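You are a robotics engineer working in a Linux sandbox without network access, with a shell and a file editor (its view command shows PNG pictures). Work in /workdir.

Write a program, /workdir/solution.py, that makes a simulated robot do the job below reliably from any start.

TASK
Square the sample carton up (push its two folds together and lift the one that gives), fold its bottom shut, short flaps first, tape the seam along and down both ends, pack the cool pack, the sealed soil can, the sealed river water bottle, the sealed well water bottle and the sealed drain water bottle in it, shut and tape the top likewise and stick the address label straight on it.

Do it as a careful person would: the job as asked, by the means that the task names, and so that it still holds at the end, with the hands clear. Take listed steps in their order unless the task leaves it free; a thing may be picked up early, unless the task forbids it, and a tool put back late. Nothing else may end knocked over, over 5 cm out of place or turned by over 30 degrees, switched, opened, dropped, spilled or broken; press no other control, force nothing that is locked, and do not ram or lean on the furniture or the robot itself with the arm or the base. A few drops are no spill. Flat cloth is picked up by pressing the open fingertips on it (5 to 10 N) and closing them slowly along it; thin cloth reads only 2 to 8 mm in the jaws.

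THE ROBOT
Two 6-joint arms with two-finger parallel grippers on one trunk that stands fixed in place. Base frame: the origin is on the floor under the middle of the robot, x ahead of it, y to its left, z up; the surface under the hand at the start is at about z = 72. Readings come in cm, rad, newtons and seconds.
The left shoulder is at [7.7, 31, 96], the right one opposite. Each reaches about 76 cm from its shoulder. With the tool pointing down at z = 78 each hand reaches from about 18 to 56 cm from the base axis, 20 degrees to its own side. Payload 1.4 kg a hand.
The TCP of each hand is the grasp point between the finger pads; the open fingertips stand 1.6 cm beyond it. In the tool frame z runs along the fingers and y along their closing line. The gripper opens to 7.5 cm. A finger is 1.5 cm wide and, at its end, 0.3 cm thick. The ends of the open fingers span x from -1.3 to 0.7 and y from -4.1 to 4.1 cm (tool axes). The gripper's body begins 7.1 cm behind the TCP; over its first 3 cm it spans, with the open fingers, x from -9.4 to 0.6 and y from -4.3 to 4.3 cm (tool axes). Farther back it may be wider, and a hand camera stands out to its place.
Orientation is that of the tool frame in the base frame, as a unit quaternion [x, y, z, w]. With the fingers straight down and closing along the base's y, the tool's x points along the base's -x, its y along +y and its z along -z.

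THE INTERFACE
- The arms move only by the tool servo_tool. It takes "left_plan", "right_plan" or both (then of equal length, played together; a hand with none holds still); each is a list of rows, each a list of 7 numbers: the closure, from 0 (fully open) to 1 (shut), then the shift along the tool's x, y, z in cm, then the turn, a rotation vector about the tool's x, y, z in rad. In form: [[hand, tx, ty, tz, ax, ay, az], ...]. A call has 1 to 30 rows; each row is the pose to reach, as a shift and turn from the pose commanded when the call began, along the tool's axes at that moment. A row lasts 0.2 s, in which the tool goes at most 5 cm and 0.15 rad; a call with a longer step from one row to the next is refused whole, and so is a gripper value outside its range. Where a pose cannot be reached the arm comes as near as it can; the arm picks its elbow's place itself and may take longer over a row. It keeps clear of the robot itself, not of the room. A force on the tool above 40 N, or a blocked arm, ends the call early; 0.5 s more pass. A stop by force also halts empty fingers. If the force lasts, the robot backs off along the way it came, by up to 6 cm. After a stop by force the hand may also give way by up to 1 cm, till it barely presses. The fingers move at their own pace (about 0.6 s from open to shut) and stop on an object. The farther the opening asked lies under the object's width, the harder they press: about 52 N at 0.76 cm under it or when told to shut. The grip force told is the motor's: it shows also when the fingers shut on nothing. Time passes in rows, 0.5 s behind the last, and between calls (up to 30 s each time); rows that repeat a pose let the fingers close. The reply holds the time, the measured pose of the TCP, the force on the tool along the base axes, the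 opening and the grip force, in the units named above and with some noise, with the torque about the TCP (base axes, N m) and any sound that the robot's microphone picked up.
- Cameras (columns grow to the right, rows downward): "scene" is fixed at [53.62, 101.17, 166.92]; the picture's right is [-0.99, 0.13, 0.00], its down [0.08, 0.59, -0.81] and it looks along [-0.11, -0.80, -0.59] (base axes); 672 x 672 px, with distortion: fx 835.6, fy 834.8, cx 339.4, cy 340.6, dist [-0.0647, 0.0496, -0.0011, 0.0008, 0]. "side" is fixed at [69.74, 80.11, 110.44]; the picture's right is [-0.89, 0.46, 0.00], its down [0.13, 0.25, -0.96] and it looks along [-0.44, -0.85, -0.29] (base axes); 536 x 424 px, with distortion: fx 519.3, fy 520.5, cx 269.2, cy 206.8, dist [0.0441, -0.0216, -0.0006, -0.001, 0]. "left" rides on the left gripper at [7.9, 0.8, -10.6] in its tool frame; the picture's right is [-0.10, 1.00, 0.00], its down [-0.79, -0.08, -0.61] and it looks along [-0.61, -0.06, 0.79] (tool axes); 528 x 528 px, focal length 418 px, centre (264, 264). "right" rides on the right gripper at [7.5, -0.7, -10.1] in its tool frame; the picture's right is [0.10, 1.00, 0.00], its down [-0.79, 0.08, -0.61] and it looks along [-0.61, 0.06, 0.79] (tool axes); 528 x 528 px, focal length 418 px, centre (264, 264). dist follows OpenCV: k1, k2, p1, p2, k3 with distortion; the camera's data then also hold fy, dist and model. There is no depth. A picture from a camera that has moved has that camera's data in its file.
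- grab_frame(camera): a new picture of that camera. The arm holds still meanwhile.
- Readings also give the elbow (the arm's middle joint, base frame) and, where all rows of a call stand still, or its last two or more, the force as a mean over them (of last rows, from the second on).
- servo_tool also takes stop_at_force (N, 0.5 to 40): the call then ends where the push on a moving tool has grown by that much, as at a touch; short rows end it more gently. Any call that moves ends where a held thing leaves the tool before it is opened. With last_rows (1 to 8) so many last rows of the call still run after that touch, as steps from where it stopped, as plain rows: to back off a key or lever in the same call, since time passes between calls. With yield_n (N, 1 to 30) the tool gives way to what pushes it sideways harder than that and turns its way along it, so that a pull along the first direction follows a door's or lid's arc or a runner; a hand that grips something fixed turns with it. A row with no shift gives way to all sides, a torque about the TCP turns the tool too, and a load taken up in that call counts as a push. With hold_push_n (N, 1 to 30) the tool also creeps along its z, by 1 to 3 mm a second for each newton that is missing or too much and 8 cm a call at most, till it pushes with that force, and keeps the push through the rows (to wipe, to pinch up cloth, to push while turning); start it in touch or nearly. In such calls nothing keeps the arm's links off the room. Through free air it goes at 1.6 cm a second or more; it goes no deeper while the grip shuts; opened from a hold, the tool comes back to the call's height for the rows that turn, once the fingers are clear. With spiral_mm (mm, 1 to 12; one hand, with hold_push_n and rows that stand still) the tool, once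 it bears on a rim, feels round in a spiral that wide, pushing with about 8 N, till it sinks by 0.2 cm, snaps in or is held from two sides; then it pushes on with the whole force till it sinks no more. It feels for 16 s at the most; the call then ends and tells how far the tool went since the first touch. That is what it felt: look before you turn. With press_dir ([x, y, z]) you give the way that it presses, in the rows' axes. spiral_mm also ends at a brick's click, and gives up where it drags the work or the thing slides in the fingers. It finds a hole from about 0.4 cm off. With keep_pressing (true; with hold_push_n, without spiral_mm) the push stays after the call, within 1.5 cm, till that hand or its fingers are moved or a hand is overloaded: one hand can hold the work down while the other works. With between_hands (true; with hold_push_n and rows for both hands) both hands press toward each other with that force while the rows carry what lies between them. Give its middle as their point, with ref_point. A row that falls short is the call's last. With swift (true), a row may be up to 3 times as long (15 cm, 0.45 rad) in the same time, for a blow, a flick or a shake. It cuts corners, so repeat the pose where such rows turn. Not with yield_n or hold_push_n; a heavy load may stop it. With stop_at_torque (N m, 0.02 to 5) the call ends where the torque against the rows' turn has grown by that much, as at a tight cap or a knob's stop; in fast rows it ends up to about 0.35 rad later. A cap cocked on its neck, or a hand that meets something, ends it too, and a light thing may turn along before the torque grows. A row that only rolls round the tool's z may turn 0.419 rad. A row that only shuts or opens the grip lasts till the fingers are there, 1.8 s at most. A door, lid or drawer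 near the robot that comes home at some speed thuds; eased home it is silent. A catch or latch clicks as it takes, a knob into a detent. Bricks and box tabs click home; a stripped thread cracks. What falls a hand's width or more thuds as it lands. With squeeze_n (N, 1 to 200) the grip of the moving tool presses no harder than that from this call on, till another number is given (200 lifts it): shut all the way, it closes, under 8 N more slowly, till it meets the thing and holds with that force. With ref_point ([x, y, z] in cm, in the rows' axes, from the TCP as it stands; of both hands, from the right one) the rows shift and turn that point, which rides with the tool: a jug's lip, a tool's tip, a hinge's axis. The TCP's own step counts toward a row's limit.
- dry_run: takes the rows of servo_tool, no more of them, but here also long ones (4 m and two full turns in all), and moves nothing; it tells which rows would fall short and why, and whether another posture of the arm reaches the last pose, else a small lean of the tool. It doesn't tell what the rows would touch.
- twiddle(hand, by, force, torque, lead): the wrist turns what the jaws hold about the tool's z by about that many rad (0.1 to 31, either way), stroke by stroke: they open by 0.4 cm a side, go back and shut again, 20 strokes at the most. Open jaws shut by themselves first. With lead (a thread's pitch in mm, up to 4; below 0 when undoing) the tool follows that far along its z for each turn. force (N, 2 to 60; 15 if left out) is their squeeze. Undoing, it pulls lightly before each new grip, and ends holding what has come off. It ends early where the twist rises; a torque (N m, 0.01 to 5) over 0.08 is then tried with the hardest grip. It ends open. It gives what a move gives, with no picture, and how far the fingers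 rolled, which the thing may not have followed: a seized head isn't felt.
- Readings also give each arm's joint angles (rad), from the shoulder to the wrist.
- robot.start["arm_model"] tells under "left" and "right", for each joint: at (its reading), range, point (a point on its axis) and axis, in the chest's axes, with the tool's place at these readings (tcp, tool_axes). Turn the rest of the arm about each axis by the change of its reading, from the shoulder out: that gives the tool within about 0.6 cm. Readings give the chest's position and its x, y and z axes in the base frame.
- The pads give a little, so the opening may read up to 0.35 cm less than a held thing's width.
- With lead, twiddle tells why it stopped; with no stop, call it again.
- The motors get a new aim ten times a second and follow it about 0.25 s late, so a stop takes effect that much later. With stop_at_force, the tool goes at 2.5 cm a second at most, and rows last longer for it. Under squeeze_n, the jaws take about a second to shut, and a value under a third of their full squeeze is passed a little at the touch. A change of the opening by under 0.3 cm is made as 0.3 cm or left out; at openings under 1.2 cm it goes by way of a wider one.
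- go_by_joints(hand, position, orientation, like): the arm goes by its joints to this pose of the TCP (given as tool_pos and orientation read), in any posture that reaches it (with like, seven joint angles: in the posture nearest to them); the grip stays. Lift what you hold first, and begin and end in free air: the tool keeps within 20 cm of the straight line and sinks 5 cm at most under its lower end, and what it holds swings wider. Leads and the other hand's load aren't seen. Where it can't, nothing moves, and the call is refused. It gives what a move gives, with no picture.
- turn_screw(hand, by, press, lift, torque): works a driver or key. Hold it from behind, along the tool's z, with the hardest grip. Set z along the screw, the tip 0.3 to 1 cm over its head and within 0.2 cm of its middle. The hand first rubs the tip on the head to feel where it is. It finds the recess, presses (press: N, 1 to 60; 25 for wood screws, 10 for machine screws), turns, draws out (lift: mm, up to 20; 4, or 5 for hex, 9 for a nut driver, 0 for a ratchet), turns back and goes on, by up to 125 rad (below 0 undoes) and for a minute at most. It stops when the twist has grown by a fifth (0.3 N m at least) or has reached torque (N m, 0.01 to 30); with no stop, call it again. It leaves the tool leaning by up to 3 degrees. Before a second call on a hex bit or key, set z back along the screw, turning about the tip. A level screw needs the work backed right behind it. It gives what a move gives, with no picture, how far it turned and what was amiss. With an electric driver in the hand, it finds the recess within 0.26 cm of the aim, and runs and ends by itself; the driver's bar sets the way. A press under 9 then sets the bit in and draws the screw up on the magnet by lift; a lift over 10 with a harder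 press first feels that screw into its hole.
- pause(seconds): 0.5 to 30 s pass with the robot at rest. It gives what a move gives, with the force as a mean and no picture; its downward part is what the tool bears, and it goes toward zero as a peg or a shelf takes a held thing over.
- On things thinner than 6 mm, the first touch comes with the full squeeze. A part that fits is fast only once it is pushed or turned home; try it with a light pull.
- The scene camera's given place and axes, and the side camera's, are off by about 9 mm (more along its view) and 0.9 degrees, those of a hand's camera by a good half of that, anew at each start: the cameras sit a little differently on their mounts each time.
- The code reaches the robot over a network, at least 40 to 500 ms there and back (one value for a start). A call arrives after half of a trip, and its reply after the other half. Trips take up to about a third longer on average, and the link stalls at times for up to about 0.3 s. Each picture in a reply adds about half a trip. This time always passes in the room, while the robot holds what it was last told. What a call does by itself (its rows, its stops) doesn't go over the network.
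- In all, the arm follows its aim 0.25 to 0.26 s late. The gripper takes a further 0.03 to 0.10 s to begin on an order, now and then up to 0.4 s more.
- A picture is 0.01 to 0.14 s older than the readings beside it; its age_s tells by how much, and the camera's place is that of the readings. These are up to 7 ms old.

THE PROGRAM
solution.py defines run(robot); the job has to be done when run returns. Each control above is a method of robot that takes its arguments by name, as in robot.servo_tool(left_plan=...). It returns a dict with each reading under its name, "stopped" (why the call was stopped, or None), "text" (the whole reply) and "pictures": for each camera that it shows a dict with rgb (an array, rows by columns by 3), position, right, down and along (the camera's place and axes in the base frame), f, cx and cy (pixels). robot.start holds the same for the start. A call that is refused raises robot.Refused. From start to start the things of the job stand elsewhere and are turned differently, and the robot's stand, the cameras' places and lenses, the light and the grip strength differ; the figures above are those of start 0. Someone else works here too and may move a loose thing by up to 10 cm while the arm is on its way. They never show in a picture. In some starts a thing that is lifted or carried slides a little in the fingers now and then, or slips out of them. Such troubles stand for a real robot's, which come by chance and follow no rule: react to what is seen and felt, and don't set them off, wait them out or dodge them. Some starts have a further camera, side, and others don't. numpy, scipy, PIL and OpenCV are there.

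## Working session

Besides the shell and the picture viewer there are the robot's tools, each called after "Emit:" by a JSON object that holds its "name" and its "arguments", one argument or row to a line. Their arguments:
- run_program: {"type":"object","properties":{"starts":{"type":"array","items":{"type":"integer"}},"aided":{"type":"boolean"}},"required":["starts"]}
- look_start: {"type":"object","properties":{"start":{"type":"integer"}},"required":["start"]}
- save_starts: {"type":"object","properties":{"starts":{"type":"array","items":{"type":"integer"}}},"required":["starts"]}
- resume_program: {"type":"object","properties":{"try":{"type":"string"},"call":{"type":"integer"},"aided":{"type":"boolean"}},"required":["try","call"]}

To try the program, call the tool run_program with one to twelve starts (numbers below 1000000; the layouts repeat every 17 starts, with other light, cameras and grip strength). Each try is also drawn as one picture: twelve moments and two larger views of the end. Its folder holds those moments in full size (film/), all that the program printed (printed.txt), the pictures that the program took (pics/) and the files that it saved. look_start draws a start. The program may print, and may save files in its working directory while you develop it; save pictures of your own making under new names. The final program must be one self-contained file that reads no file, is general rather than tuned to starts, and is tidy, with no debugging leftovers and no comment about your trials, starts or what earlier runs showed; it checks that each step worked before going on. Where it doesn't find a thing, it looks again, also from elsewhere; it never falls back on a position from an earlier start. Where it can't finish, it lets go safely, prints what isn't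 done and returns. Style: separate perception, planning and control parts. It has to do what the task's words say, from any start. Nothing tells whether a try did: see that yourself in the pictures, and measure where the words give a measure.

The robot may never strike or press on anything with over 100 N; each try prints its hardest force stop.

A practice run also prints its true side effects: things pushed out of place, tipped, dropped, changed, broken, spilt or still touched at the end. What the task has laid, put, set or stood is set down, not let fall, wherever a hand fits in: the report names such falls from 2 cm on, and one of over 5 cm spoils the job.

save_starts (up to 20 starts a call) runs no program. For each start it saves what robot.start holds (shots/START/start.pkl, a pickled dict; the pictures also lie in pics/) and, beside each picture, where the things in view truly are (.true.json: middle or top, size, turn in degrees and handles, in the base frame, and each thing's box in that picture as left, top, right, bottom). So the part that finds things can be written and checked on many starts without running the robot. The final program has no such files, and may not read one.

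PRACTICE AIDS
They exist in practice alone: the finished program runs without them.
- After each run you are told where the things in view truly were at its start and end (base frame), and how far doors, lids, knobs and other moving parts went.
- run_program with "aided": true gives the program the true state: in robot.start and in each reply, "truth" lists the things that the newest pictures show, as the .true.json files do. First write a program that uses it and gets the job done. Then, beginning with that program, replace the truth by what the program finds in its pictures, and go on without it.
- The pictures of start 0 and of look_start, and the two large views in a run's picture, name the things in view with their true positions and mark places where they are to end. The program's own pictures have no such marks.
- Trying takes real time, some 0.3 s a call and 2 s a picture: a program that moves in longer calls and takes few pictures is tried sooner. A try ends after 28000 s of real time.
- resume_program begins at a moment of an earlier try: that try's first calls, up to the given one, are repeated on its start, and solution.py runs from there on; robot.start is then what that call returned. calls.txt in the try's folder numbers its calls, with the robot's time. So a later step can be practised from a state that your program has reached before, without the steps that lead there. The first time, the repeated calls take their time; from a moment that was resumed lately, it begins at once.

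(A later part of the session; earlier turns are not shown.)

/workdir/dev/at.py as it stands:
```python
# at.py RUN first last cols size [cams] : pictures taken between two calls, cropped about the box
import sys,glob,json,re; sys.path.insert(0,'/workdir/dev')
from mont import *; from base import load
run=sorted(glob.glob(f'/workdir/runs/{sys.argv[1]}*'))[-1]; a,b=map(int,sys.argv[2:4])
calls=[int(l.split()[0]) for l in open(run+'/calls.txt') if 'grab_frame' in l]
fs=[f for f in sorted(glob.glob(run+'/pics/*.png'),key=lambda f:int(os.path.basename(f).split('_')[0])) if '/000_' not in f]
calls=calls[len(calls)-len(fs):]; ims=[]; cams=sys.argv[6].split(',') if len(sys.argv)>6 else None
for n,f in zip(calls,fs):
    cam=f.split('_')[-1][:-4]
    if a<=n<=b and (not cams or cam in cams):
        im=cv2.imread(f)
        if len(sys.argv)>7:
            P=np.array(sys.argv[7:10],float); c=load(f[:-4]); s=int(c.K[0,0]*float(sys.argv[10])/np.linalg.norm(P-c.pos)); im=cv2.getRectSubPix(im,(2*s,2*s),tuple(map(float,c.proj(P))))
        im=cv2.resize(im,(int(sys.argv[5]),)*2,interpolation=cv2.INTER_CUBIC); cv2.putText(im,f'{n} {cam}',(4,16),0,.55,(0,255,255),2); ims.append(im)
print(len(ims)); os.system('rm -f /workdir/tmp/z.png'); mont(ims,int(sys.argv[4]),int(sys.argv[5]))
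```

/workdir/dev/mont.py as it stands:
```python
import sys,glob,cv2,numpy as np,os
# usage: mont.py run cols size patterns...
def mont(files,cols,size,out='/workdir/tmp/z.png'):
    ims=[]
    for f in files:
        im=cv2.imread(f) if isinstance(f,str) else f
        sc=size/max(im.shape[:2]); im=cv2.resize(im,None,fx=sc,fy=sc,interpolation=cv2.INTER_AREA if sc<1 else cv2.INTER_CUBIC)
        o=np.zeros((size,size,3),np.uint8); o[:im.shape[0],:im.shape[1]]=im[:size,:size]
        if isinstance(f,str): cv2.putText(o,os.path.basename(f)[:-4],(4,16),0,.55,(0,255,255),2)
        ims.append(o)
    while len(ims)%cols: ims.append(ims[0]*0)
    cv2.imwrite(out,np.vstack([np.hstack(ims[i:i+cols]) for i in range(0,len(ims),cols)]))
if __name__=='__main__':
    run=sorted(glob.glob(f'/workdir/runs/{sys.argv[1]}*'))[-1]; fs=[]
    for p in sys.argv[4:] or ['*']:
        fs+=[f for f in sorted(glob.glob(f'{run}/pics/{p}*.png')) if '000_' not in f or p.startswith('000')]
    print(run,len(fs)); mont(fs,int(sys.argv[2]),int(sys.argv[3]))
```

```bash
cd /workdir; sed -n '/checkpoint .* 11 fold/,$p' runs/143_start109/log.txt | head -90 | cut -c1-200
```

```text
== checkpoint 546 11 fold the long top flaps  cpu=1 t=1309
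#548 approach:2490 L 33,-0,82 e0.2,-0.0,0.0 a0 g0.0 
#549 approach:2490 R 47,-28,82 e-0.0,0.1,0.1 a0 g0.0 
   T [47.4, -10.7, 77.2] yaw -63 tilt 90 | Rw=90
#550 centre_box:3437 L 35,-3,80 e-0.0,0.0,-0.1 a1 g0.0 | R 46,-25,80 e-0.1,-0.1,-0.2 a0 g0.0 
#551 centre_box:3438 L 35,-3,80 e0.2,-0.1,0.1 a0 g0.0 F2,-4,0 | R 46,-25,80 e-0.1,-0.0,-0.2 a0 g0.0 F-2,4,0 
#552 centre_box:3442 L 34,-1,80 e0.0,0.3,-0.5 a1 g0.0 F2,-3,0 | R 46,-23,80 e-0.1,0.4,0.0 a0 g0.0 F-3,6,0 
   T [46.7, -7.6, 77.2] yaw -59 tilt 90 |
#553 centre_box:3443 L 32,2,82 e0.1,0.1,-0.1 a0 g0.0 | R 48,-26,82 e0.1,0.1,0.2 a1 g0.0 
#555 look_at:2536 R 25,-11,110 e-0.1,0.1,0.1 a1 g7.5 
#556 look_at:2536 R 25,-11,110 e-0.1,0.1,0.1 a1 g7.5 
   box  [ 40.  -12.1 -58.8  90.3  88.   28.2  88.5  24. ] err [ 0.3 -0.3  0.2  0.3  nan  2.2  4.4 -1.4] 0.88
#559 look_at:2536 R 39,-33,98 e0.0,-0.0,-0.1 a0 g7.5 
#560 look_at:2536 R 39,-33,98 e0.0,-0.1,-0.1 a0 g7.5 
   find tape gun [ 45.5 -36.6  39.5] err [0.7 0.4 0.5] [0.84, 0.6]
#562 park:2480 L 37,51,111 e0.1,0.0,0.0 a0 g0.0 
#563 approach:2490 L 42,-6,95 e-0.1,-0.1,0.1 a0 g5.6 
#564 approach:2490 R 36,-18,93 e0.1,-0.1,0.1 a0 g0.0 
#568 shut_longs:3137 L 42,-6,90 e0.0,-0.2,0.1 a0 g5.6 | R 36,-18,88 e-0.1,-0.1,-0.0 a1 g0.0 
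#569 shut_longs:3138 L 36,-7,83 e3.6,-0.1,1.9 a8 g5.6 F-0,-0,-7 | R 40,-16,83 e-0.8,0.3,0.0 a2 g0.0 F0,0,-7 
   T [46.5, -7.7, 77.2] yaw -59 tilt 90 | Bt=87 Ft=59 Lt=90 Rt=90
Setback while trying to tape the top: a long flap does not shut
#571 let_go:3585 L 36,-7,83 e3.5,-0.1,1.9 a8 g5.6 | R 40,-16,83 e-0.1,0.5,0.3 a2 g0.0 
   T [46.5, -7.7, 77.2] yaw -59 tilt 90 | Bt=84 Ft=57
#572 withdraw:2497 R 40,-16,83 e0.2,0.6,0.3 a2 g1.6 
#573 withdraw:2505 R 39,-19,86 e-0.0,0.2,0.1 a1 g1.6 
   T [46.5, -7.7, 77.2] yaw -59 tilt 90 | Bt=82
#574 withdraw:2505 R 39,-19,92 e0.0,0.2,0.1 a1 g1.6 
#575 withdraw:2505 R 39,-19,98 e0.1,0.1,0.1 a1 g1.6 
#576 withdraw:2497 L 36,-7,83 e3.4,-0.2,2.0 a7 g7.2 
   T [46.4, -7.7, 77.2] yaw -58 tilt 90 | Ft=44
#577 withdraw:2505 L 35,-5,87 e1.0,-0.5,0.6 a2 g7.2 
   T [44.4, -6.7, 77.2] yaw -54 tilt 90 | Bt=61 Ft=32 Lt=88
#578 withdraw:2505 L 35,-5,93 e0.4,0.2,-0.3 a0 g7.2 
   T [44.4, -6.6, 77.2] yaw -54 tilt 90 | Bt=44 Rt=87
#579 withdraw:2505 L 35,-5,99 e0.3,0.3,-0.3 a1 g7.2 
#580 park:2480 L 37,51,111 e0.0,0.2,-0.1 a0 g7.2 
#581 park:2480 R 37,-51,111 e-0.2,0.1,-0.1 a0 g1.6 
#583 look_at:2536 R 28,-23,106 e0.1,0.2,0.0 a1 g7.5 
   box  [ 38.2 -11.6 -53.4  90.2  89.8  35.6  90.8  51.6] err [ 0.4 -0.1  0.6 -0.1  3.2  4.3  4.2  7.4] 0.9
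#587 look_at:2536 R 39,-37,101 e-0.0,0.0,-0.1 a0 g7.5 
   find tape gun [ 45.5 -36.7  39.3] err [0.7 0.3 0.3] [0.84, 0.59]
#589 approach:2490 L 39,-5,95 e0.1,-0.2,0.1 a0 g5.6 
#590 approach:2490 R 35,-18,93 e0.2,-0.0,-0.0 a0 g0.0 
#594 shut_longs:3137 L 39,-5,90 e0.0,-0.2,-0.0 a0 g5.6 | R 35,-18,88 e0.1,-0.0,-0.2 a1 g0.0 
#595 shut_longs:3138 L 34,-7,83 e1.2,-0.9,0.8 a3 g5.6 F-0,-0,-7 | R 38,-15,83 e-0.1,0.1,-0.2 a0 g0.0 F0,0,-7 
   T [44.3, -6.6, 77.2] yaw -54 tilt 90 | Bt=90 Ft=88 Lt=90 Rt=90
#596 bear_down:788 L 35,-8,83 e0.0,-0.0,0.7 a0 g5.6 F0,0,-12 
   T [44.3, -6.6, 77.2] yaw -54 tilt 90 | Ft=90
#597 shut_longs:3144 R 38,-22,88 e-0.0,0.0,-0.0 a0 g0.0 
#599 look_at:2536 R 32,-24,101 e-0.1,-0.0,-0.1 a0 g7.5 
   box  [ 38.2 -11.1 -54.2  90.7  90.   90.1  89.9  91.7] err [ 0.4  0.3 -0.2  0.4  0.  -0.2 -0.1  1.4] 1.06
#601 grasp_gun:3165 R 43,-41,79 e-0.0,-0.2,-0.0 a0 g4.4 
#604 descend:809 R 43,-41,74 e-0.1,-0.1,0.1 a0 g4.4 
#605 descend:811 R 43,-41,73 e-0.2,-0.0,-0.0 a0 g4.4 
#606 grasp_gun:3169 R 43,-41,73 e-0.2,-0.0,-0.0 a1 g2.2 
#607 take_gun:3222 R 43,-41,86 e-0.0,-0.1,-0.3 a1 g2.2 | roller 29.4,5.5,5.0 
#608 tape_seam:3326 R 51,-37,95 e-0.2,0.2,-0.3 a1 g2.2 | roller 17.5,-4.1,-3.9 
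#609 tape_seam:3326 R 50,-24,97 e-0.2,0.1,-0.4 a1 g2.2 | roller 16.7,-0.3,-5.0 
#610 roll:3248 R 48,-21,97 e-0.1,0.0,-0.2 a1 g2.2 | roller 13.8,-0.2,-4.9 
#611 roll:3248 R 48,-20,97 e-0.1,-0.1,-0.1 a0 g2.2 F-4,5,0 | roller 13.2,0.1,-4.8  heard: rip
#612 roll:3248 R 48,-21,99 e-0.1,-0.0,-0.3 a1 g2.2 F-4,5,0 | roller 13.2,-0.1,-3.1  heard: rip
#613 roll:3248 R 48,-20,101 e-0.1,-0.0,-0.5 a1 g2.2 F-4,5,0 | roller 13.2,-0.1,-1.5  heard: rip
#614 roll:3248 R 48,-20,101 e-0.1,0.6,0.2 a1 g2.2 F-2,2,0 | roller 12.3,0.5,0.0 
#615 roll:3248 R 48,-21,102 e-0.7,1.3,-0.4 a4 g2.2 F-1,2,0 | roller 10.5,-0.0,0.5 
#616 roll:3248 R 46,-19,103 e-0.2,0.1,-0.7 a2 g2.2 F0,0,-8 | roller 10.4,-0.6,0.6  heard: rip
#617 roll:3248 R 46,-17,102 e-0.1,-0.0,-0.1 a0 g2.2 F-0,1,-8 | roller 9.4,0.2,0.5  heard: rip
#618 roll:3248 R 45,-16,102 e0.0,0.0,-0.0 a0 g2.2 F-0,1,-8 | roller 8.1,0.3,0.5 
#619 roll:3248 R 44,-15,102 e0.1,-0.0,-0.0 a0 g2.2 F-0,1,-8 | roller 6.6,0.1,0.6  heard: rip
#620 roll:3248 R 43,-14,102 e0.0,-0.1,0.0 a1 g2.2 F-0,1,-8 | roller 5.2,-0.1,0.6  heard: rip
#621 roll:3248 R 42,-13,102 e0.0,-0.1,-0.0 a1 g2.2 F-0,1,-8 | roller 3.7,-0.0,0.5  heard: rip
#622 roll:3248 R 42,-13,102 e0.0,-0.0,0.1 a1 g2.2 F0,0,-10 | roller 3.7,0.0,0.6 
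#623 tape_seam:3330 L 40,-4,84 e0.3,0.1,0.1 a1 g0.0 
#624 tape_seam:3330 L 40,-4,84 e0.3,0.1,0.1 a1 g0.0 
#625 tape_seam:3331 L 40,-4,82 e0.2,-0.1,1.1 a2 g0.0 F0,0,-3 
#626 bear_down:788 L 40,-4,82 e0.1,-0.1,1.1 a1 g0.0 F0,0,-12 
#627 roll:3248 R 42,-13,102 e-0.0,-0.0,0.0 a1 g2.2 F0,0,-8 | roller 3.6,-0.0,0.6 
#628 roll:3248 R 40,-10,102 e0.0,-0.3,-0.0 a1 g2.2 F0,0,-8 | roller 2.8,-0.3,0.6 
#629 roll:3248 R 38,-7,102 e0.1,-0.4,-0.2 a2 g2.2 F0,0,-8 | roller 1.8,-0.2,0.6  heard: rip
#630 roll:3248 R 36,-4,101 e0.2,-0.7,-0.3 a3 g2.2 F0,0,-8 | roller 0.9,-0.3,0.6 
#631 roll:3248 R 34,-1,100 e0.2,-0.7,-0.4 a3 g2.2 F0,0,-8 | roller -0.4,-0.3,0.6  heard: rip
#632 roll:3248 R 32,2,98 e0.1,-0.7,-0.5 a3 g2.2 F0,0,-8 | roller -1.9,-0.1,0.6  heard: rip
#633 roll:3248 R 30,5,97 e0.2,-0.7,-0.6 a3 g2.2 F0,0,-8 | roller -3.3,-0.0,0.6 
#634 roll:3248 R 28,7,95 e0.2,-0.6,-0.4 a2 g2.2 F0,0,-8 | roller -5.0,0.1,0.6  heard: rip
#635 roll:3248 R 27,10,93 e0.2,-0.5,-0.3 a2 g2.2 F0,0,-8 | roller -6.5,0.2,0.6  heard: rip
#636 roll:3248 R 25,12,91 e0.2,-0.4,-0.3 a2 g2.2 F0,0,-8 | roller -8.0,0.3,0.7  heard: rip
#638 roll:3248 R 24,13,90 e0.4,-0.6,-0.1 a1 g2.2 F0,0,-8 | roller -9.1,0.2,0.7 STOP the arm cannot go there
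Setback while trying to tape the top: the arm cannot go there
#640 let_go:3585 L 40,-4,82 e0.2,-0.2,1.0 a2 g0.0 | R 24,13,90 e0.2,-0.2,-0.1 a1 g2.2 | roller -9.3,0.4,0.6 
#641 withdraw:2505 R 24,13,90 e0.2,-0.2,-0.1 a1 g2.2 | roller -9.3,0.4,0.6 
```

```bash
cd /workdir; cat src/c_control.py | sed -n 60,240p
```

```text
        target = self.targets[hand]
        return target.wrench + self.loads[hand].wrench(target.rot)

    def joints(self, hand):
        q = self.read_joints(hand)
        return q + self.arms[hand].bending(q, self.wrench(hand), self.drag[hand])

    def pose(self, hand):
        """Where the hand truly is."""
        return Target(*self.arms[hand].pose(self.joints(hand)), self.gap(hand))

    def gap(self, hand):
        return float(self.reading[hand + '_finger_gap'])

    def lag(self, hand, offset=TIP):
        """How far a point of the tool has stayed off its target."""
        return self.pose(hand).point(offset) - self.targets[hand].point(offset)

    def spheres(self, hand):
        """Centres and radii that cover an arm and its load."""
        pose, held = self.pose(hand), self.loads[hand].spheres
        centres = self.arms[hand].spheres(self.joints(hand), self.gap(hand))
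        return np.vstack([centres, pose.pos + held[:, :3] @ pose.rot.T]), np.r_[WIDE_RADII, held[:, 3]]

    def heard(self, word):
        return word in self.sounds

    # ---- moves

    def adopt(self, hand):
        """Take the present pose as the hand's target."""
        pose = self.pose(hand)
        self.targets[hand] = Target(pose.pos, pose.rot, self.targets[hand].gap)

    def anchor(self, hand):
        """In free air: rows are relative, so after a stop the command is given once as an absolute pose."""
        if hand in self.adrift:
            pos, rot = self.command[hand]
            with suppress(Setback):
                self.call('go_by_joints', hand=hand, position=pos.tolist(),
                          orientation=Rotation.from_matrix(rot).as_quat().tolist(),
                          like=list(self.reading[hand + '_joint angles']))
                self.adrift.remove(hand)

    def move(self, speed=2.0, turn_rate=7.0, ramp=1.0, rest=1, options=None, **ways):
        """Go straight through each hand's way points, the hands in step.

        speed, turn_rate and ramp bound the cm, degrees and newtons of change in one row.
        """
        ways = {hand: way if isinstance(way, list) else [way] for hand, way in ways.items()}
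        now = {hand: self.targets[hand] for hand in ways}
        paths = {hand: [] for hand in ways}
        for index in range(max(map(len, ways.values()))):
            ahead, rows = {}, 1
            for hand, way in ways.items():
                a, b = now[hand], way[min(index, len(way) - 1)]
                if not b.wrench.any() and not self.loads[hand].weight:
                    b = self.arms[hand].within_reach(b)
                ahead[hand] = b if b.gap is not None else b.opened(a.gap)
                rows = max(rows, norm(b.pos - a.pos) / speed, norm(b.wrench[:3] - a.wrench[:3]) / ramp,
                           math.degrees(norm(to_rotvec(a.rot.T @ b.rot))) / turn_rate)
            rows = math.ceil(rows - 1e-6)
            for hand in ways:
                paths[hand] += [now[hand].toward(ahead[hand], (row + 1) / rows) for row in range(rows)]
            now = ahead
        self.play({hand: path + path[-1:] * rest for hand, path in paths.items()}, options)

    def follow(self, hand, postures, gap, pace=1.0):
        """Go through postures, straight in joint space."""
        arm, path, self.droop[hand] = self.arms[hand], [], np.zeros(6)
        for a, b in zip(postures, postures[1:]):
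            line = arm.pose(np.linspace(a, b, 8))[0]
            rows = math.ceil(max(np.abs(b - a).max() / 0.11, norm(np.diff(line, axis=0)).sum() / 3.5, 1) / pace)
            path += [Target(*arm.pose(a + (b - a) * min(1, row / rows)), gap) for row in range(1, rows + 2)]
        self.play({hand: path + path[-1:]})

    def grip(self, hand, gap, rest=2, **options):
        self.play({hand: [self.targets[hand].opened(gap)] * (1 + rest)}, options)

    def bear_down(self, hand, force):
        """Press down where the hand is, but not so hard that the robot takes the arm's giving for a jam."""
        arm, target = self.arms[hand], self.targets[hand].slack().shifted(self.lag(hand) * (X + Y))
        give = norm(arm.pose(arm.pressing(target.pushing(-Z)))[0] - target.pos)
        for share in (1, 0.85, 0.7):
            with suppress(Stopped):
                return self.move(**{hand: target.pushing(-share * min(force, 9.6 / give) * Z)})
        raise Setback('the hand cannot bear down')

    def relax(self, *hands):
        """Let the hands' push fade."""
        self.move(**{hand: self.targets[hand].slack() for hand in hands})

    def settle(self, *hands, within=0.5):
        """In free air: learn how far the joints rest off their targets and make up for it."""
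        off = [hand for hand in hands if norm(self.lag(hand)) > within]
        for hand in off:
            target = self.targets[hand]
            error = self.arms[hand].solve(target.pos, target.rot)[0] - self.joints(hand)
            error[np.abs(error) < 0.004] = 0
            self.droop[hand] = np.clip(self.droop[hand] + 0.85 * error, -0.035, 0.035)
            self.drag[hand] = np.where(error, np.sign(error), self.drag[hand])
        if off:
            self.move(**{hand: self.targets[hand] for hand in off})

    def descend(self, hand, *way):
        """Come down to a target that lies close over something hard."""
        self.move(1.2, **{hand: [*way[:-1], way[-1].raised(1.4)]})
        self.settle(hand, within=0.4)
        self.move(CREEP, **{hand: way[-1]})

    def skim(self, hand, start, way):
        """Go a level way in short steps, keeping the height closely, till something holds the hand back."""
        trim = 0.0
        for distance in np.arange(0, norm(way), 0.6):
            self.move(CREEP, **{hand: start.shifted(distance * unit(way) + trim * Z)})
            if self.lag(hand) @ unit(way) < -0.7:
                return
            trim -= 0.7 * (self.lag(hand)[2] + trim)
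        raise Setback('nothing was felt')

    def commands(self, hand, path):
        """The poses to ask for so that the soft arm comes to the path's targets."""
        arm, path = self.arms[hand], [self.targets[hand]] + path
        rots = np.array([target.rot for target in path])
        q, leeway = arm.solve(np.array([target.pos for target in path]), rots)
        if leeway.min() < min(leeway[0], 0) - 0.15:
            raise Setback('a way is out of reach')
        wrench = np.array([target.wrench for target in path]) + self.loads[hand].wrench(rots)
        drags = [self.drag[hand]]
        for step in np.diff(q, axis=0):
            drags.append(np.clip(drags[-1] + step / math.radians(0.4), -1, 1))
        self.drag[hand], drags = drags[-1], np.array(drags)
        q += arm.torques(q, wrench) / STIFFNESS + STICTION * drags + self.droop[hand] - arm.bending(q, wrench, drags)
        return list(zip(*arm.pose(np.clip(q[1:], JOINT_LOW + 0.01, JOINT_HIGH - 0.01))))

    def play(self, paths, options=None):
        """Send each hand's targets as rows; a row is split where its command would step too far."""
        wanted = {hand: self.commands(hand, path) for hand, path in paths.items()}
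        now, rows = {hand: self.command[hand] for hand in paths}, []
        for index in range(len(next(iter(paths.values())))):
            steps = {hand: (wanted[hand][index][0] - pos, to_rotvec(rot.T @ wanted[hand][index][1]))
                     for hand, (pos, rot) in now.items()}
            parts = math.ceil(max(1, *(max(norm(shift) / self.ROW_SHIFT, norm(twist) / self.ROW_TURN)
                                       for shift, twist in steps.values())))
            for share in np.arange(1, parts + 1) / parts:
                rows.append({hand: (pos + share * steps[hand][0], rot @ from_rotvec(share * steps[hand][1]),
                                    paths[hand][index]) for hand, (pos, rot) in now.items()})
            now = {hand: wanted[hand][index] for hand in paths}
        for first in range(0, len(rows), self.CALL_ROWS):
            self.send(rows[first:first + self.CALL_ROWS], options or {})

    def plans(self, rows):
        """The rows as the robot takes them: shifts and turns from each hand's present command."""
        plans = {}
        for hand in rows[0]:
            origin, axes = self.command[hand]
            plans[hand + '_plan'] = [
                [float(np.clip(1 - target.gap / FULL_GAP, 0, 1)), *((pos - origin) @ axes).tolist(),
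                 *to_rotvec(axes.T @ rot).tolist()] for pos, rot, target in (row[hand] for row in rows)]
        return plans

    def note(self, row):
        for hand, (pos, rot, target) in row.items():
            self.command[hand], self.targets[hand] = (pos, rot), target

    def send(self, rows, options):
        start = {hand: (*self.command[hand], self.targets[hand]) for hand in rows[0]}
        reply = self.call('servo_tool', **self.plans(rows), **options)
        short = re.search(r'out of reach.*?row (\d+)', reply['text'])
        played = [start] + rows[:int(short[1]) if short else None]
        self.note(played[-1])
        if short and not reply['stopped']:                          # back to the last pose that was in reach
            reply = self.call('servo_tool', **self.plans(played[-2:-1]))
            self.note(played[-2])
            self.adrift.update(start)
        if reply['stopped']:                                        # the robot now holds the poses that it has got to
            for hand in HANDS:
                self.command[hand] = self.read_pose(hand)
                self.adopt(hand)
            self.adrift.update(HANDS)
        if short or reply['stopped']:
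```

```bash
cd /workdir; grep -h "^F \[" runs/143*/log.txt runs/142*/log.txt; cat src/o_turn.py; sed -n 120,168p src/m_fold.py
```

```text
F [ 37.8 -13.  -60. ] W [ 40. -14. -60.] gun [ -1.7 -50.6 353.4] [  1.9 -48.1 326.7]
F [ 40. -16. -99.] W [ 42. -18. -60.] gun [ 11.6 -52.3 349. ] [ 11.9 -50.9 325.4]
F [ 40. -18. -63.] W [ 42. -16. -60.] gun [  6.2 -52.2 369. ] [  8.5 -47.  328.4]
F [ 40.  -4. -87.] W [ 40. -14. -60.] gun [ -2.1 -51.3 352.9] [  1.9 -47.3 324.3]
F [ 44.5 -10.  -81. ] W [ 40. -12. -60.] gun [ 35.5 -34.9 -55.9] [ 44.8 -27.   11.2]
F [ 40. -10. -99.] W [ 42. -16. -60.] gun [  3.8 -52.2 353.8] [  4.6 -49.8 325.8]
F [  43.   -8. -111.] W [ 44. -16. -60.] gun [ 50.2 -40.9  48.4] [ 48.7 -33.4  10.9]
F [ 40.   0. -93.] W [ 40.  -8. -52.] gun [ 20.7 -41.6 409.2] [ 10.3 -36.8 322.1]
F [ 40. -12. -99.] W [ 40. -16. -60.] gun [  6.4 -50.7 358.3] [  9.9 -47.1 328.8]
F [  40.  -26. -105.] W [ 42. -18. -60.] gun [ 47.2 -56.7  27.3] [ 49.1 -56.6  12.2]
F [  40.  -26. -105.] W [ 42. -18. -60.] gun [ 47.8 -57.9  20.2] [ 48.7 -56.7  11.5]
F [ 37.8 -18.  -99. ] W [ 40. -20. -60.] gun [  3.7 -57.8 324.8] [  3.7 -57.8 324.8]
F [ 37.8 -13.  -60. ] W [ 40. -14. -60.] gun [ -3.2 -51.9 345.6] [  2.1 -48.3 326.3]
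F [  40.   -2. -105.] W [ 38. -16. -60.] gun [ -1.8 -51.7 351.1] [  1.  -47.7 323.8]
F [  40.  -14. -105.] W [ 42. -16. -60.] gun [  5.8 -50.6 355.5] [  8.5 -47.2 327. ]
F [ 40. -12. -99.] W [ 40. -14. -60.] gun [ 20.3 -49.2 378.4] [ 20.  -43.9 326.9]
F [ 44.5 -10.  -87. ] W [ 40. -12. -60.] gun [ 34.2 -34.9 -54.6] [ 44.6 -26.8  11.1]
F [  43.  -10. -111.] W [ 42. -18. -60.] gun [ 48.2 -41.9  39.9] [ 48.5 -33.1  10.2]
F [ 41.5   0.  -99. ] W [ 40. -12. -60.] gun [ 19.6 -42.7 408.9] [ 11.7 -36.7 324.8]
F [ 38.5 -12.  -69. ] W [ 42. -12. -60.] gun [ -4.6 -51.2 346.1] [ -4.5 -51.2 325.3]
F [ 41.5   0.  -93. ] W [ 42. -12. -60.] gun [ 20.5 -40.9 405.7] [ 10.5 -36.7 321.5]
F [ 40. -14. -93.] W [ 42. -16. -60.] gun [ 11.5 -51.9 370.7] [ 14.5 -47.5 325.9]


class Turner(Taper):
    """Turning the carton over between both hands."""

    SQUEEZE, CARTON_WEIGHT = 5.0, 1.0
    LAG = 1.5                            # how far the foot of the box trails the hand that sets it down

    def lay_on_side(self):
        """Lift the box between two fingertips, so that it swings from its flaps onto its far wall."""
        hands, box = self.hands, self.world.carton
        styles = {hand: self.style(TURN_OVER[hand], box, work=swing_of(box)) for hand in HANDS}

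        def clamp(place, stop, off=0.0, squeeze=0.0, lift=0.0):
            return {hand: pivot(place, hand, *stop, *styles[hand]).shifted(sign * off * place.u)
                    .pushing(lift * Z - sign * squeeze * place.u) for hand, sign in OUTWARD.items()}

        start, top, end = SWING
        self.approach(**clamp(box.place, start, off=4.5))
        self.confirm_box(*HANDS)
        hands.move(1.2, **clamp(box.place, start, off=1.5))
        hands.settle(*HANDS, within=0.3)
        hands.move(CREEP, **clamp(box.place, start))
        hands.move(ramp=0.7, **clamp(box.place, start, squeeze=self.SQUEEZE))
        for place, stop in ((box.place, top), (self.work, np.add(end, (0, 1)))):
            self.check_clamp()
            self.world.carton = after_swing(place)
            hands.move(0.5, 3, rest=3, **clamp(place, stop, squeeze=self.SQUEEZE, lift=self.CARTON_WEIGHT / 2))
        hands.move(CREEP, **clamp(self.work, np.add(end, (0, -0.3)), squeeze=self.SQUEEZE))
        hands.move(ramp=0.7, **clamp(self.work, end))
        felt = after_swing(self.work.moved(v=sum(map(hands.lag, HANDS)) @ self.work.v / 2))
        hands.move(0.8, **clamp(self.work, end, off=4.5))
        self.world.carton = felt
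        seen = self.find_box(1, 2, or_else=[box])
        if not seen.lying:
            raise Setback('the carton has not swung round')
        if seen.place.distance(felt.place) < 2:
            self.world.carton = seen.at(seen.place.toward(felt.place, 0.5))

    def set_upright(self):
        """Stand the lying box on its shut bottom at the work place."""
        lying, standing = self.world.carton, Box(self.work.moved(v=self.LAG), 90, on_flaps=False)
        self.park(LEFT)
        self.raise_by_flap(RIGHT, standing, *self.style(RAISE_BOX[RIGHT], (lying, standing)))
        if self.find_box(1, 6, or_else=[lying]).lying:
            raise Setback('the carton does not stand')

    def turn_over(self):
        box = self.world.carton
        if box.on_flaps:
            if min(self.rating(motion, box, work=swing_of(box))[1] for motion in TURN_OVER.values()) < 0.3:
                self.centre_box()
            self.lay_on_side()
        if self.world.carton.lying:
            self.set_upright()

    def centre_box(self):
        """Slide the box back to the work place, between a fingertip on each end wall."""
        hands = self.hands
        for _ in range(3):
            box = self.world.carton
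            off = max(box.place.distance(self.work) / 2.2, abs(wrap(box.place.yaw - self.work.yaw)) / 7)
            if off < 1 or box.lying:
                return
            goal = box.at(box.place.toward(self.work, min(1, 2.5 / off)))
            styles = {hand: self.style(BACK_WALL[hand], box, work=box.panels()) for hand in HANDS}

            def clamp(at, index, squeeze=0.0, drag=ZERO):
                return {hand: BACK_WALL[hand].way(at, *styles[hand])[index].pushing(drag - sign * squeeze * at.place.u)
                        for hand, sign in OUTWARD.items()}

            weight = self.CARTON_WEIGHT + sum(item.weight for item in self.world.packed)
            self.approach(**clamp(box, 0))
            hands.move(0.6, **clamp(box, 1))
            hands.move(ramp=0.7, **clamp(box, 1, self.SQUEEZE))
            self.check_clamp()
            self.world.carton = goal
            drag = 0.3 * weight * unit(goal.place.origin - box.place.origin + 1e-6)
            hands.move(0.5, 2, **clamp(goal, 1, self.SQUEEZE, drag))
            hands.move(1.0, ramp=0.7, **{hand: [clamp(goal, 1)[hand], clamp(goal, 0)[hand]] for hand in HANDS})
            self.find_box(1, 3)

    def check_clamp(self):
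        lag = self.hands.lag(RIGHT) - self.hands.lag(LEFT)
        if abs(lag @ self.world.carton.place.u) > 2.5 or norm(lag) > 4:
            raise Setback('the carton is not between the hands')

    def trap_shorts(self, side):
        """Hold both short flaps down and trap them under a long flap."""
        hands, box = self.hands, self.world.carton
        above, down = self.way(SKI_ON, box, other=swept_by(self.arms[LEFT], self.way(ROLL_LONG[side], box)))
        self.park(LEFT)
        self.travel(RIGHT, above)
        hands.move(1.0, ramp=1.2, right=[down.raised(5), down.raised(2).pushing(-4 * Z, at=SKI)])
        hands.move(CREEP, rest=2, right=down.pushing(-7.5 * Z, at=SKI))
        force = np.clip(7.5 + 2.5 * hands.lag(RIGHT, SKI)[2], 4, 13)
        hands.move(right=down.pushing(-force * Z, at=SKI))
        box.angles[LEFT_END] = box.angles[RIGHT_END] = 88
        at = self.pinch_long(side)
        hands.move(1.0, 4.5, left=[at(angle) for angle in (15, 30, 48)])
        hands.move(1.2, right=[down.raised(4), above.raised(2)])
        self.finish_long(side, at, 52)

    def fold_longs(self):
        """Fold both long flaps so far that they lean in over the short ones."""
        first, second = long_folds(self.world.carton)
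        if self.world.carton.angles[first] < self.BEGUN:
            self.fold_shorts()
            self.trap_shorts(first)
        if self.world.carton.angles[second] < self.BEGUN:
            self.park(RIGHT)
            self.finish_long(second, self.pinch_long(second), 15)
        if min(self.find_box(2, 10).angles[side] for side in (first, second)) < self.BEGUN:
            raise Setback('a long flap does not stay folded')

    def shut_longs(self):
        """Press both long flaps down; then the left hand alone holds them, a finger on each."""
        hands, box, sides = self.hands, self.world.carton, {LEFT: FAR_SIDE, RIGHT: NEAR_SIDE}
        styles = {hand: self.style(SHUT_LONG[hand], box) for hand in HANDS}

        def on(hand, angle, force=0.0):
            target, push = over_long_flap(box, sides[hand], angle, *styles[hand])
            return target.pushing(force * (push - OUTWARD[hand] * cos(angle) * box.place.u), at=finger(1, target.gap))

        rests = {hand: box.angles[side] for hand, side in sides.items()}
        stops = (0.08, 0.5), (0.38, 3), (0.65, 5.5), (0.84, 6.5), (1, 7)
        self.approach(**{hand: on(hand, max(18, rest - 25)).raised(5) for hand, rest in rests.items()})
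        self.confirm_box(*HANDS)
        hands.move(**{hand: on(hand, max(18, rest - 25)) for hand, rest in rests.items()})
        hands.move(0.7 if min(rests.values()) < 70 else CREEP, **{
            hand: [on(hand, rest + share * (89 - rest), force) for share, force in stops]
            for hand, rest in rests.items()})
        if max(norm(hands.lag(hand)) for hand in HANDS) > 2.6:
            raise Setback('a long flap does not shut')
        hands.bear_down(LEFT, hold_force(box))
```

```bash
cd /workdir; sed -n '/checkpoint .* 8 turn/,$p' runs/143_start114/log.txt | sed -n '/carry river/,$p' | head -50 | cut -c1-160; grep "^carry" runs/143_start114/log.txt; sed -n '/#83 /,$p' runs/143_start112/log.txt | grep "find tape\|STOP\|shift_gun" | cut -c1-150
```

```text
carry river water bottle left 48 0.0 0 [36. 12. 72.] 300 2.0 False
#537 park:2480 R 37,-51,111 e-0.2,0.0,-0.4 a0 g7.5 
#538 take_item:2707 L 59,21,86 e-0.1,-0.2,0.1 a0 g4.8 
#542 descend:809 L 61,21,79 e-0.1,-0.1,0.1 a1 g4.8 
#543 descend:811 L 61,21,78 e0.1,-0.0,0.2 a0 g4.8 
#544 take_item:2723 L 61,21,78 e0.1,-0.1,0.2 a0 g0.0  heard: thud
Trying again: the river water bottle is not in the fingers
#545 regain:2764 L 61,21,78 e0.1,-0.1,0.2 a0 g4.8 
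#546 regain:2765 L 61,21,83 e-0.0,-0.0,-0.4 a0 g4.8 
#548 look_at:2536 L 59,22,87 e0.1,-0.2,0.2 a1 g7.5 
#550 look_at:2536 R 50,7,103 e-0.2,0.4,0.1 a1 g7.5 
#552 look_at:2536 L 50,21,91 e-0.1,-0.2,-0.3 a0 g7.5 
#554 look_at:2536 R 57,1,97 e-0.2,-0.0,-0.8 a1 g7.5 
#555 look_at:2536 R 57,1,98 e-0.1,0.0,-0.8 a1 g7.5 
   find river water bottle [60.6 21.4  0. ] err [-11.3 -19.1   0. ] [0.37, 0.0]
Setback while trying to pack the samples: the river water bottle is not to be seen
#558 let_go:3585 L 50,21,91 e-0.1,-0.1,-0.3 a0 g7.5 | R 57,1,98 e-0.2,0.0,-0.8 a1 g7.5 
#559 withdraw:2497 R 57,1,98 e-0.2,0.0,-0.8 a1 g7.5 
#560 withdraw:2497 L 50,21,91 e-0.1,-0.1,-0.3 a0 g7.5 
#561 park:2480 L 37,51,111 e0.2,0.0,0.1 a0 g7.5 
#562 park:2480 R 37,-51,111 e0.0,-0.2,0.2 a1 g7.5 
#564 look_at:2536 R 32,-20,111 e-0.3,0.1,-0.1 a1 g7.5 
   box  [ 40.3  -7.5 -51.6  91.8   0.9   1.1   1.4   2.1] err [-1.  -1.1 -1.6  0.   1.   2.3  1.4  1.2] 0.98
#568 look_at:2536 R 17,-36,94 e-0.0,0.0,-0.1 a0 g7.5 
   find tape gun [ 22.5 -36.4 611.6] err [-1.9 -0.9 -1.4] [0.59, 0.51]
#571 look_at:2536 L 53,22,96 e0.2,-0.1,0.4 a1 g7.5 
#573 look_at:2536 R 48,7,101 e-0.1,-0.1,0.1 a0 g7.5 
#575 look_at:2536 L 59,22,87 e-0.0,-0.1,0.0 a0 g7.5 
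#577 look_at:2536 R 39,16,99 e-0.3,0.1,-0.2 a0 g7.5 
   find river water bottle [60.6 21.4  0. ] err [-11.3 -19.1   0. ] [0.17, 0.16]
#581 look_at:2536 L 56,22,95 e-0.0,-0.0,-0.5 a1 g7.5 
#583 look_at:2536 R 40,16,98 e-0.5,-0.0,-1.0 a1 g7.5 
#585 look_at:2536 L 59,31,89 e0.3,0.2,0.3 a1 g7.5 
#587 look_at:2536 R 58,11,90 e0.1,0.0,0.5 a1 g7.5 
   find river water bottle [60.6 21.4  0. ] err [-11.3 -19.1   0. ] [0.28, 0.03]
carry river water bottle left 48 0.0 0 [38. 12. 72.] 280 1.9 False
#589 park:2480 R 37,-51,111 e0.8,0.7,-0.3 a4 g7.5 
#590 park:2480 R 37,-51,111 e-0.2,-0.2,-0.2 a0 g7.5 
#591 take_item:2707 L 57,21,84 e-0.2,-0.0,-0.5 a1 g4.8 
#592 take_item:2707 L 58,21,86 e-0.1,-0.0,-0.5 a1 g4.8 
#593 take_item:2707 L 58,21,86 e0.1,-0.1,-0.1 a0 g4.8 
Trying again: the river water bottle is not where it was
#597 regain:2764 L 58,21,86 e0.1,-0.1,-0.1 a0 g4.8 
#598 regain:2765 L 58,21,86 e0.1,-0.1,-0.1 a0 g4.8 
#600 look_at:2536 L 57,22,92 e0.0,-0.1,-0.3 a0 g7.5 
#602 look_at:2536 R 51,6,101 e-0.1,0.1,0.4 a1 g7.5 
#604 look_at:2536 L 55,32,93 e-0.1,0.2,-0.3 a0 g7.5 
#606 look_at:2536 R 47,17,97 e-0.1,-0.1,-0.6 a1 g7.5 
   find river water bottle [60.6 21.4  0. ] err [-11.3 -19.1   0. ] [0.33, 0.04]
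Setback while trying to pack the samples: the river water bottle is not to be seen
carry cool pack left 72 0.0 313 [34. 12. 72.] 40 1.2 False
carry cool pack left 80 0.0 312 [32. 10. 72.] 220 -0.3 False
carry cool pack left 72 0.0 313 [34. 12. 72.] 40 1.2 False
carry cool pack right 72 0.0 40 [ 60. -24.  72.] 20 1.4 True
carry well water bottle left 56 0.0 0 [64. 30. 72.] 0 1.2 True
carry cool pack right 72 0.0 20 [ 34. -30.  72.] 40 0.8 False
carry cool pack right 90 0.0 40 [40.7 -7.  72.9] 128.82653057567737 0.9 True
carry soil can left 110 0.0 120 [28.  8. 72.] 80 1.0 False
carry soil can right 90 0.0 60 [40.4 -7.3 75.2] 128.82653057567737 1.1 True
carry river water bottle left 48 0.0 0 [36. 12. 72.] 300 2.0 False
carry river water bottle left 48 0.0 0 [38. 12. 72.] 280 1.9 False
carry river water bottle left 72 0.0 44 [40.9 -0.1 74.5] -51.43498896284746 0.3 True
carry river water bottle left 72 0.0 44 [40.6 -0.1 74.5] -51.345929422699186 1.0 True
#83 grasp_gun:3165 R 20,-42,79 e0.3,-2.3,2.5 a9 g4.4 STOP the arm cannot go there
   find tape gun [ 16.5 -46.6 217.4] err [-0.2 -0.1  1.4] [0.77, 0.56]
#103 grasp_gun:3165 R 19,-42,79 e1.5,-2.3,2.1 a9 g4.4 STOP the arm cannot go there
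   find tape gun [ 16.3 -46.6 217.9] err [-0.4 -0.1  1.9] [0.63, 0.51]
#122 grasp_gun:3165 R 19,-42,79 e0.8,-2.7,1.8 a10 g4.4 STOP the arm cannot go there
   find tape gun [ 16.4 -46.6 217.3] err [-0.3 -0.1  1.3] [0.77, 0.62]
#141 shift_gun:3183 R 17,-50,75 e0.1,-0.2,-0.2 a1 g2.4 
#142 shift_gun:3183 R 20,-47,75 e0.3,-0.0,-0.1 a1 g2.4 
   find tape gun [ 14.3 -34.4 311.6] err [ 0.1 -0.  -1.4] [0.77, 0.58]
```

```bash
cd /workdir; python3 dev/at.py 143_start114 538 552 4 400
```

```text
6
```

View /workdir/tmp/z.png

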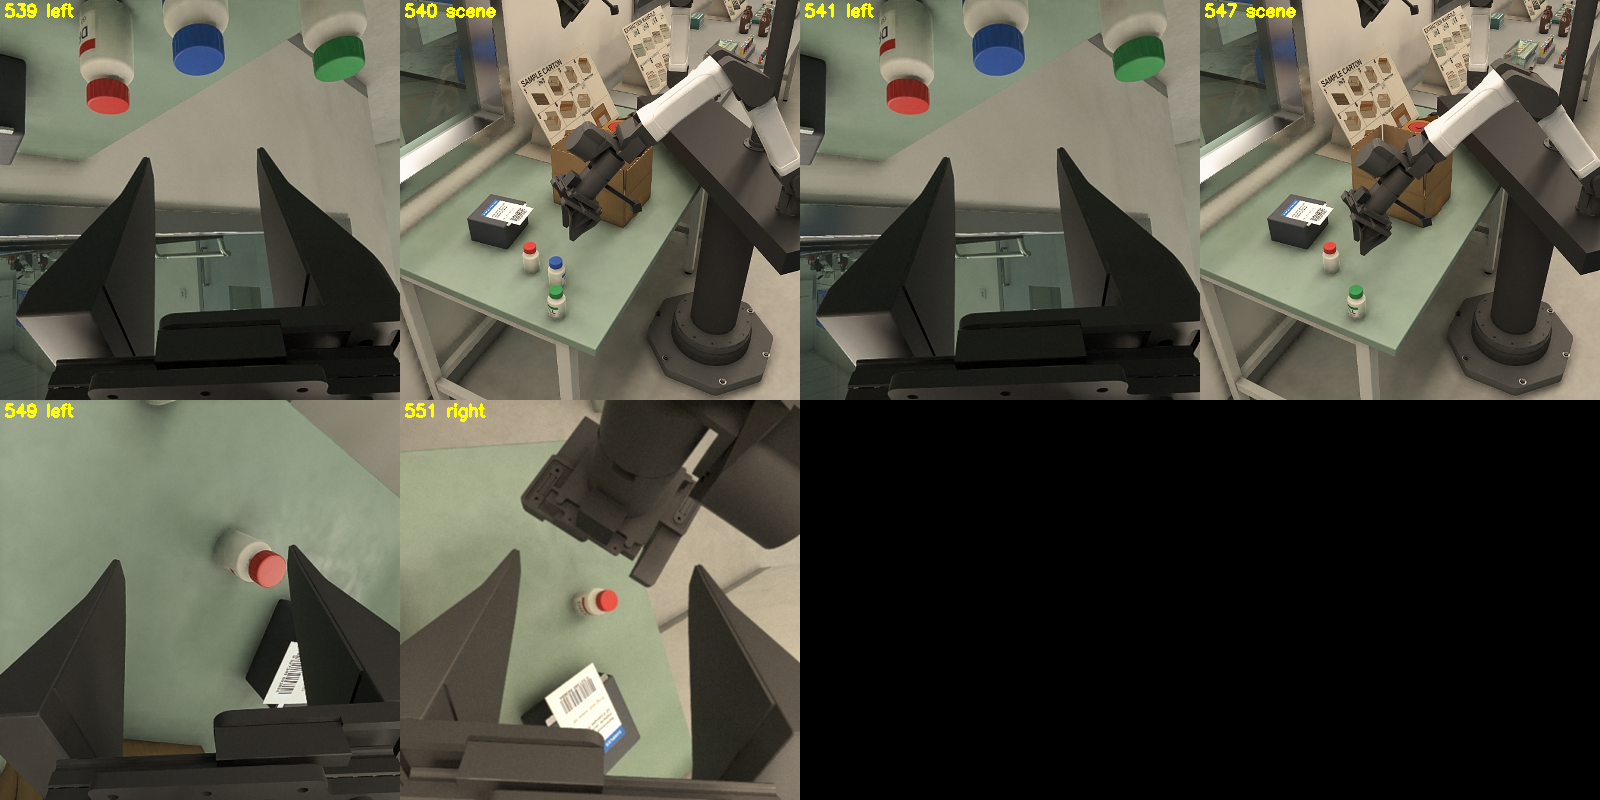

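```bash
cd /workdir; dev/show measure fit_outlines calibrate 2>/dev/null | head -150; grep -n "^def \|^class " src/d_perception.py; grep -n "^PAD\|^TIP\|PAD =" src/*.py
```

```text
# d_perception.py
def fit_outlines(shape, start, spread, pictures, reaches=(1.2, 0.6, 0.4)):
    """Fit a model to the edges in the pictures.
    shape(numbers) gives the outlines as a Thing has them, in the base frame; `spread` tells how far
    each number may lie off `start`. Returns the numbers and the share of the outline that fits.
    """
    start, spread = np.array(start, float), np.array(spread, float)
    steps, quality = np.zeros(len(start)), 0.0
    for reach in reaches:
        matches = [[Edges(picture, *outline, reach) for picture in pictures]
                   for outline in shape(start + steps * spread)]
        def errors(trial):
            outlines = shape(start + trial * spread)
            return np.concatenate([edges.errors(np.vstack(outline[0])) for outline, row in zip(outlines, matches)
                                   for edges in row])
        steps = least_squares(lambda trial: np.r_[tempered(errors(trial), max(1.5, 3 * reach)), 2 * trial], steps,
                              max_nfev=12).x
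        visible = sum(edges.visible for row in matches for edges in row)
        quality = (np.abs(errors(steps)) < 3).sum() / max(visible, 10)
    return start + steps * spread, quality
# d_perception.py
def measure(thing, place, pictures, spread=1.0):
    """Refine a thing's place by its outline."""
    numbers, quality = fit_outlines(lambda trial: placed_outlines(thing, trial), place.numbers,
                                    [spread, spread, 6 * spread if thing.period else 1e-3], pictures)
    return Place(*numbers), quality
# d_perception.py
def calibrate(eyes, pictures, sightings):
    """Find the joints' offsets, the cameras' mounts and the things' places that explain the sightings.
    sightings: (thing, picture, the place where that picture alone shows the thing).
    """
    arms = eyes.hands.arms
    things = list(dict.fromkeys(thing for thing, _, _ in sightings))
    own = {hand: [picture for picture in pictures if picture.name == hand] for hand in HANDS}
    fingers = {hand: (own[hand][0], finger_ends(own[hand])) for hand in HANDS}
    starts = np.array([thing.place.numbers for thing in things])
    spread = np.concatenate([OFFSET_SPREAD] * 2 + [MOUNT_SPREAD] * 2 + [2 * MOUNT_SPREAD]
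                            + [[10, 10, 20]] * len(things))
    matches = [(thing, Edges(picture, *placed_outlines(thing, place.numbers)[0], 0.6))
               for thing, picture, place in sightings]
    def adopt(steps):
        parts = (steps * spread)[:30].reshape(5, 6)
        arms[LEFT].offset, arms[RIGHT].offset = parts[:2]
        eyes.mount_errors = dict(zip((*HANDS, 'scene'), parts[2:]))
        eyes.aim_cameras(pictures)
        for thing, numbers in zip(things, starts + (steps * spread)[30:].reshape(-1, 3)):
            thing.place = Place(*numbers)
    def errors(steps):
        adopt(steps)
        vertices = {thing: thing.place.world(np.vstack(thing.outlines[0][0])) for thing in things}
        parts = [edges.errors(vertices[thing]) for thing, edges in matches]
        for hand, (picture, pixels) in fingers.items():
            pos, rot = eyes.mount(hand)
            seen = (FINGER_ENDS - pos) @ rot
            parts.append(np.nan_to_num(seen[:, :2] / seen[:, 2:] * picture.focal + picture.centre - pixels).ravel())
        return parts
    # The errors along one outline go together, so a long outline counts as a few points. An outline
    # that stays far off, as when its thing was moved meanwhile, loses its weight.
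    steps = np.zeros(len(spread))
    for tolerance in (60, 12, 4, 2.5):
        weights = np.concatenate([np.full(len(part), (len(part) + 1) ** -0.3 / (1 + (part / tolerance) ** 2).mean())
                                  for part in errors(steps) if len(part)])
        steps = least_squares(lambda trial: np.r_[weights * np.concatenate(errors(trial)), trial], steps,
                              max_nfev=3).x
    return float(np.median(np.abs(np.concatenate(errors(steps)))))
5:def log_colours(rgb):
11:def grey_colour(colours, in_hand):
18:def table_colour(colours, grey):
25:def classify(colours):
40:def camera_pose(data):
45:class Picture:
89:def among(classes, wanted):
96:class Eyes:
156:def under_beam(points):
161:class Survey:
208:class Edges:
275:def tempered(errors, scale):
280:def fit_outlines(shape, start, spread, pictures, reaches=(1.2, 0.6, 0.4)):
304:def placed_outlines(thing, numbers):
309:def measure(thing, place, pictures, spread=1.0):
316:def is_clear(score, quality):
321:def silhouette(picture, pieces, scale):
330:def climb(score, moves):
346:def roofed(box, pictures):
355:def tape_shows(box, pictures):
369:def locate_box(guesses, pictures, spread, scale=3):
396:def find_table(survey):
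415:def finger_ends(pictures):
426:def sight(thing, picture):
437:def consensus(thing, surveys):
447:def calibrate(eyes, pictures, sightings):
src/a_geometry.py:176:TIP = np.array([0.1, 0.0, 1.6])          # the shut fingertips in the tool frame
src/f_motions.py:4:PAD = np.array([0.0, 0.0, 0.8])          # between the pads, near the fingertips
```

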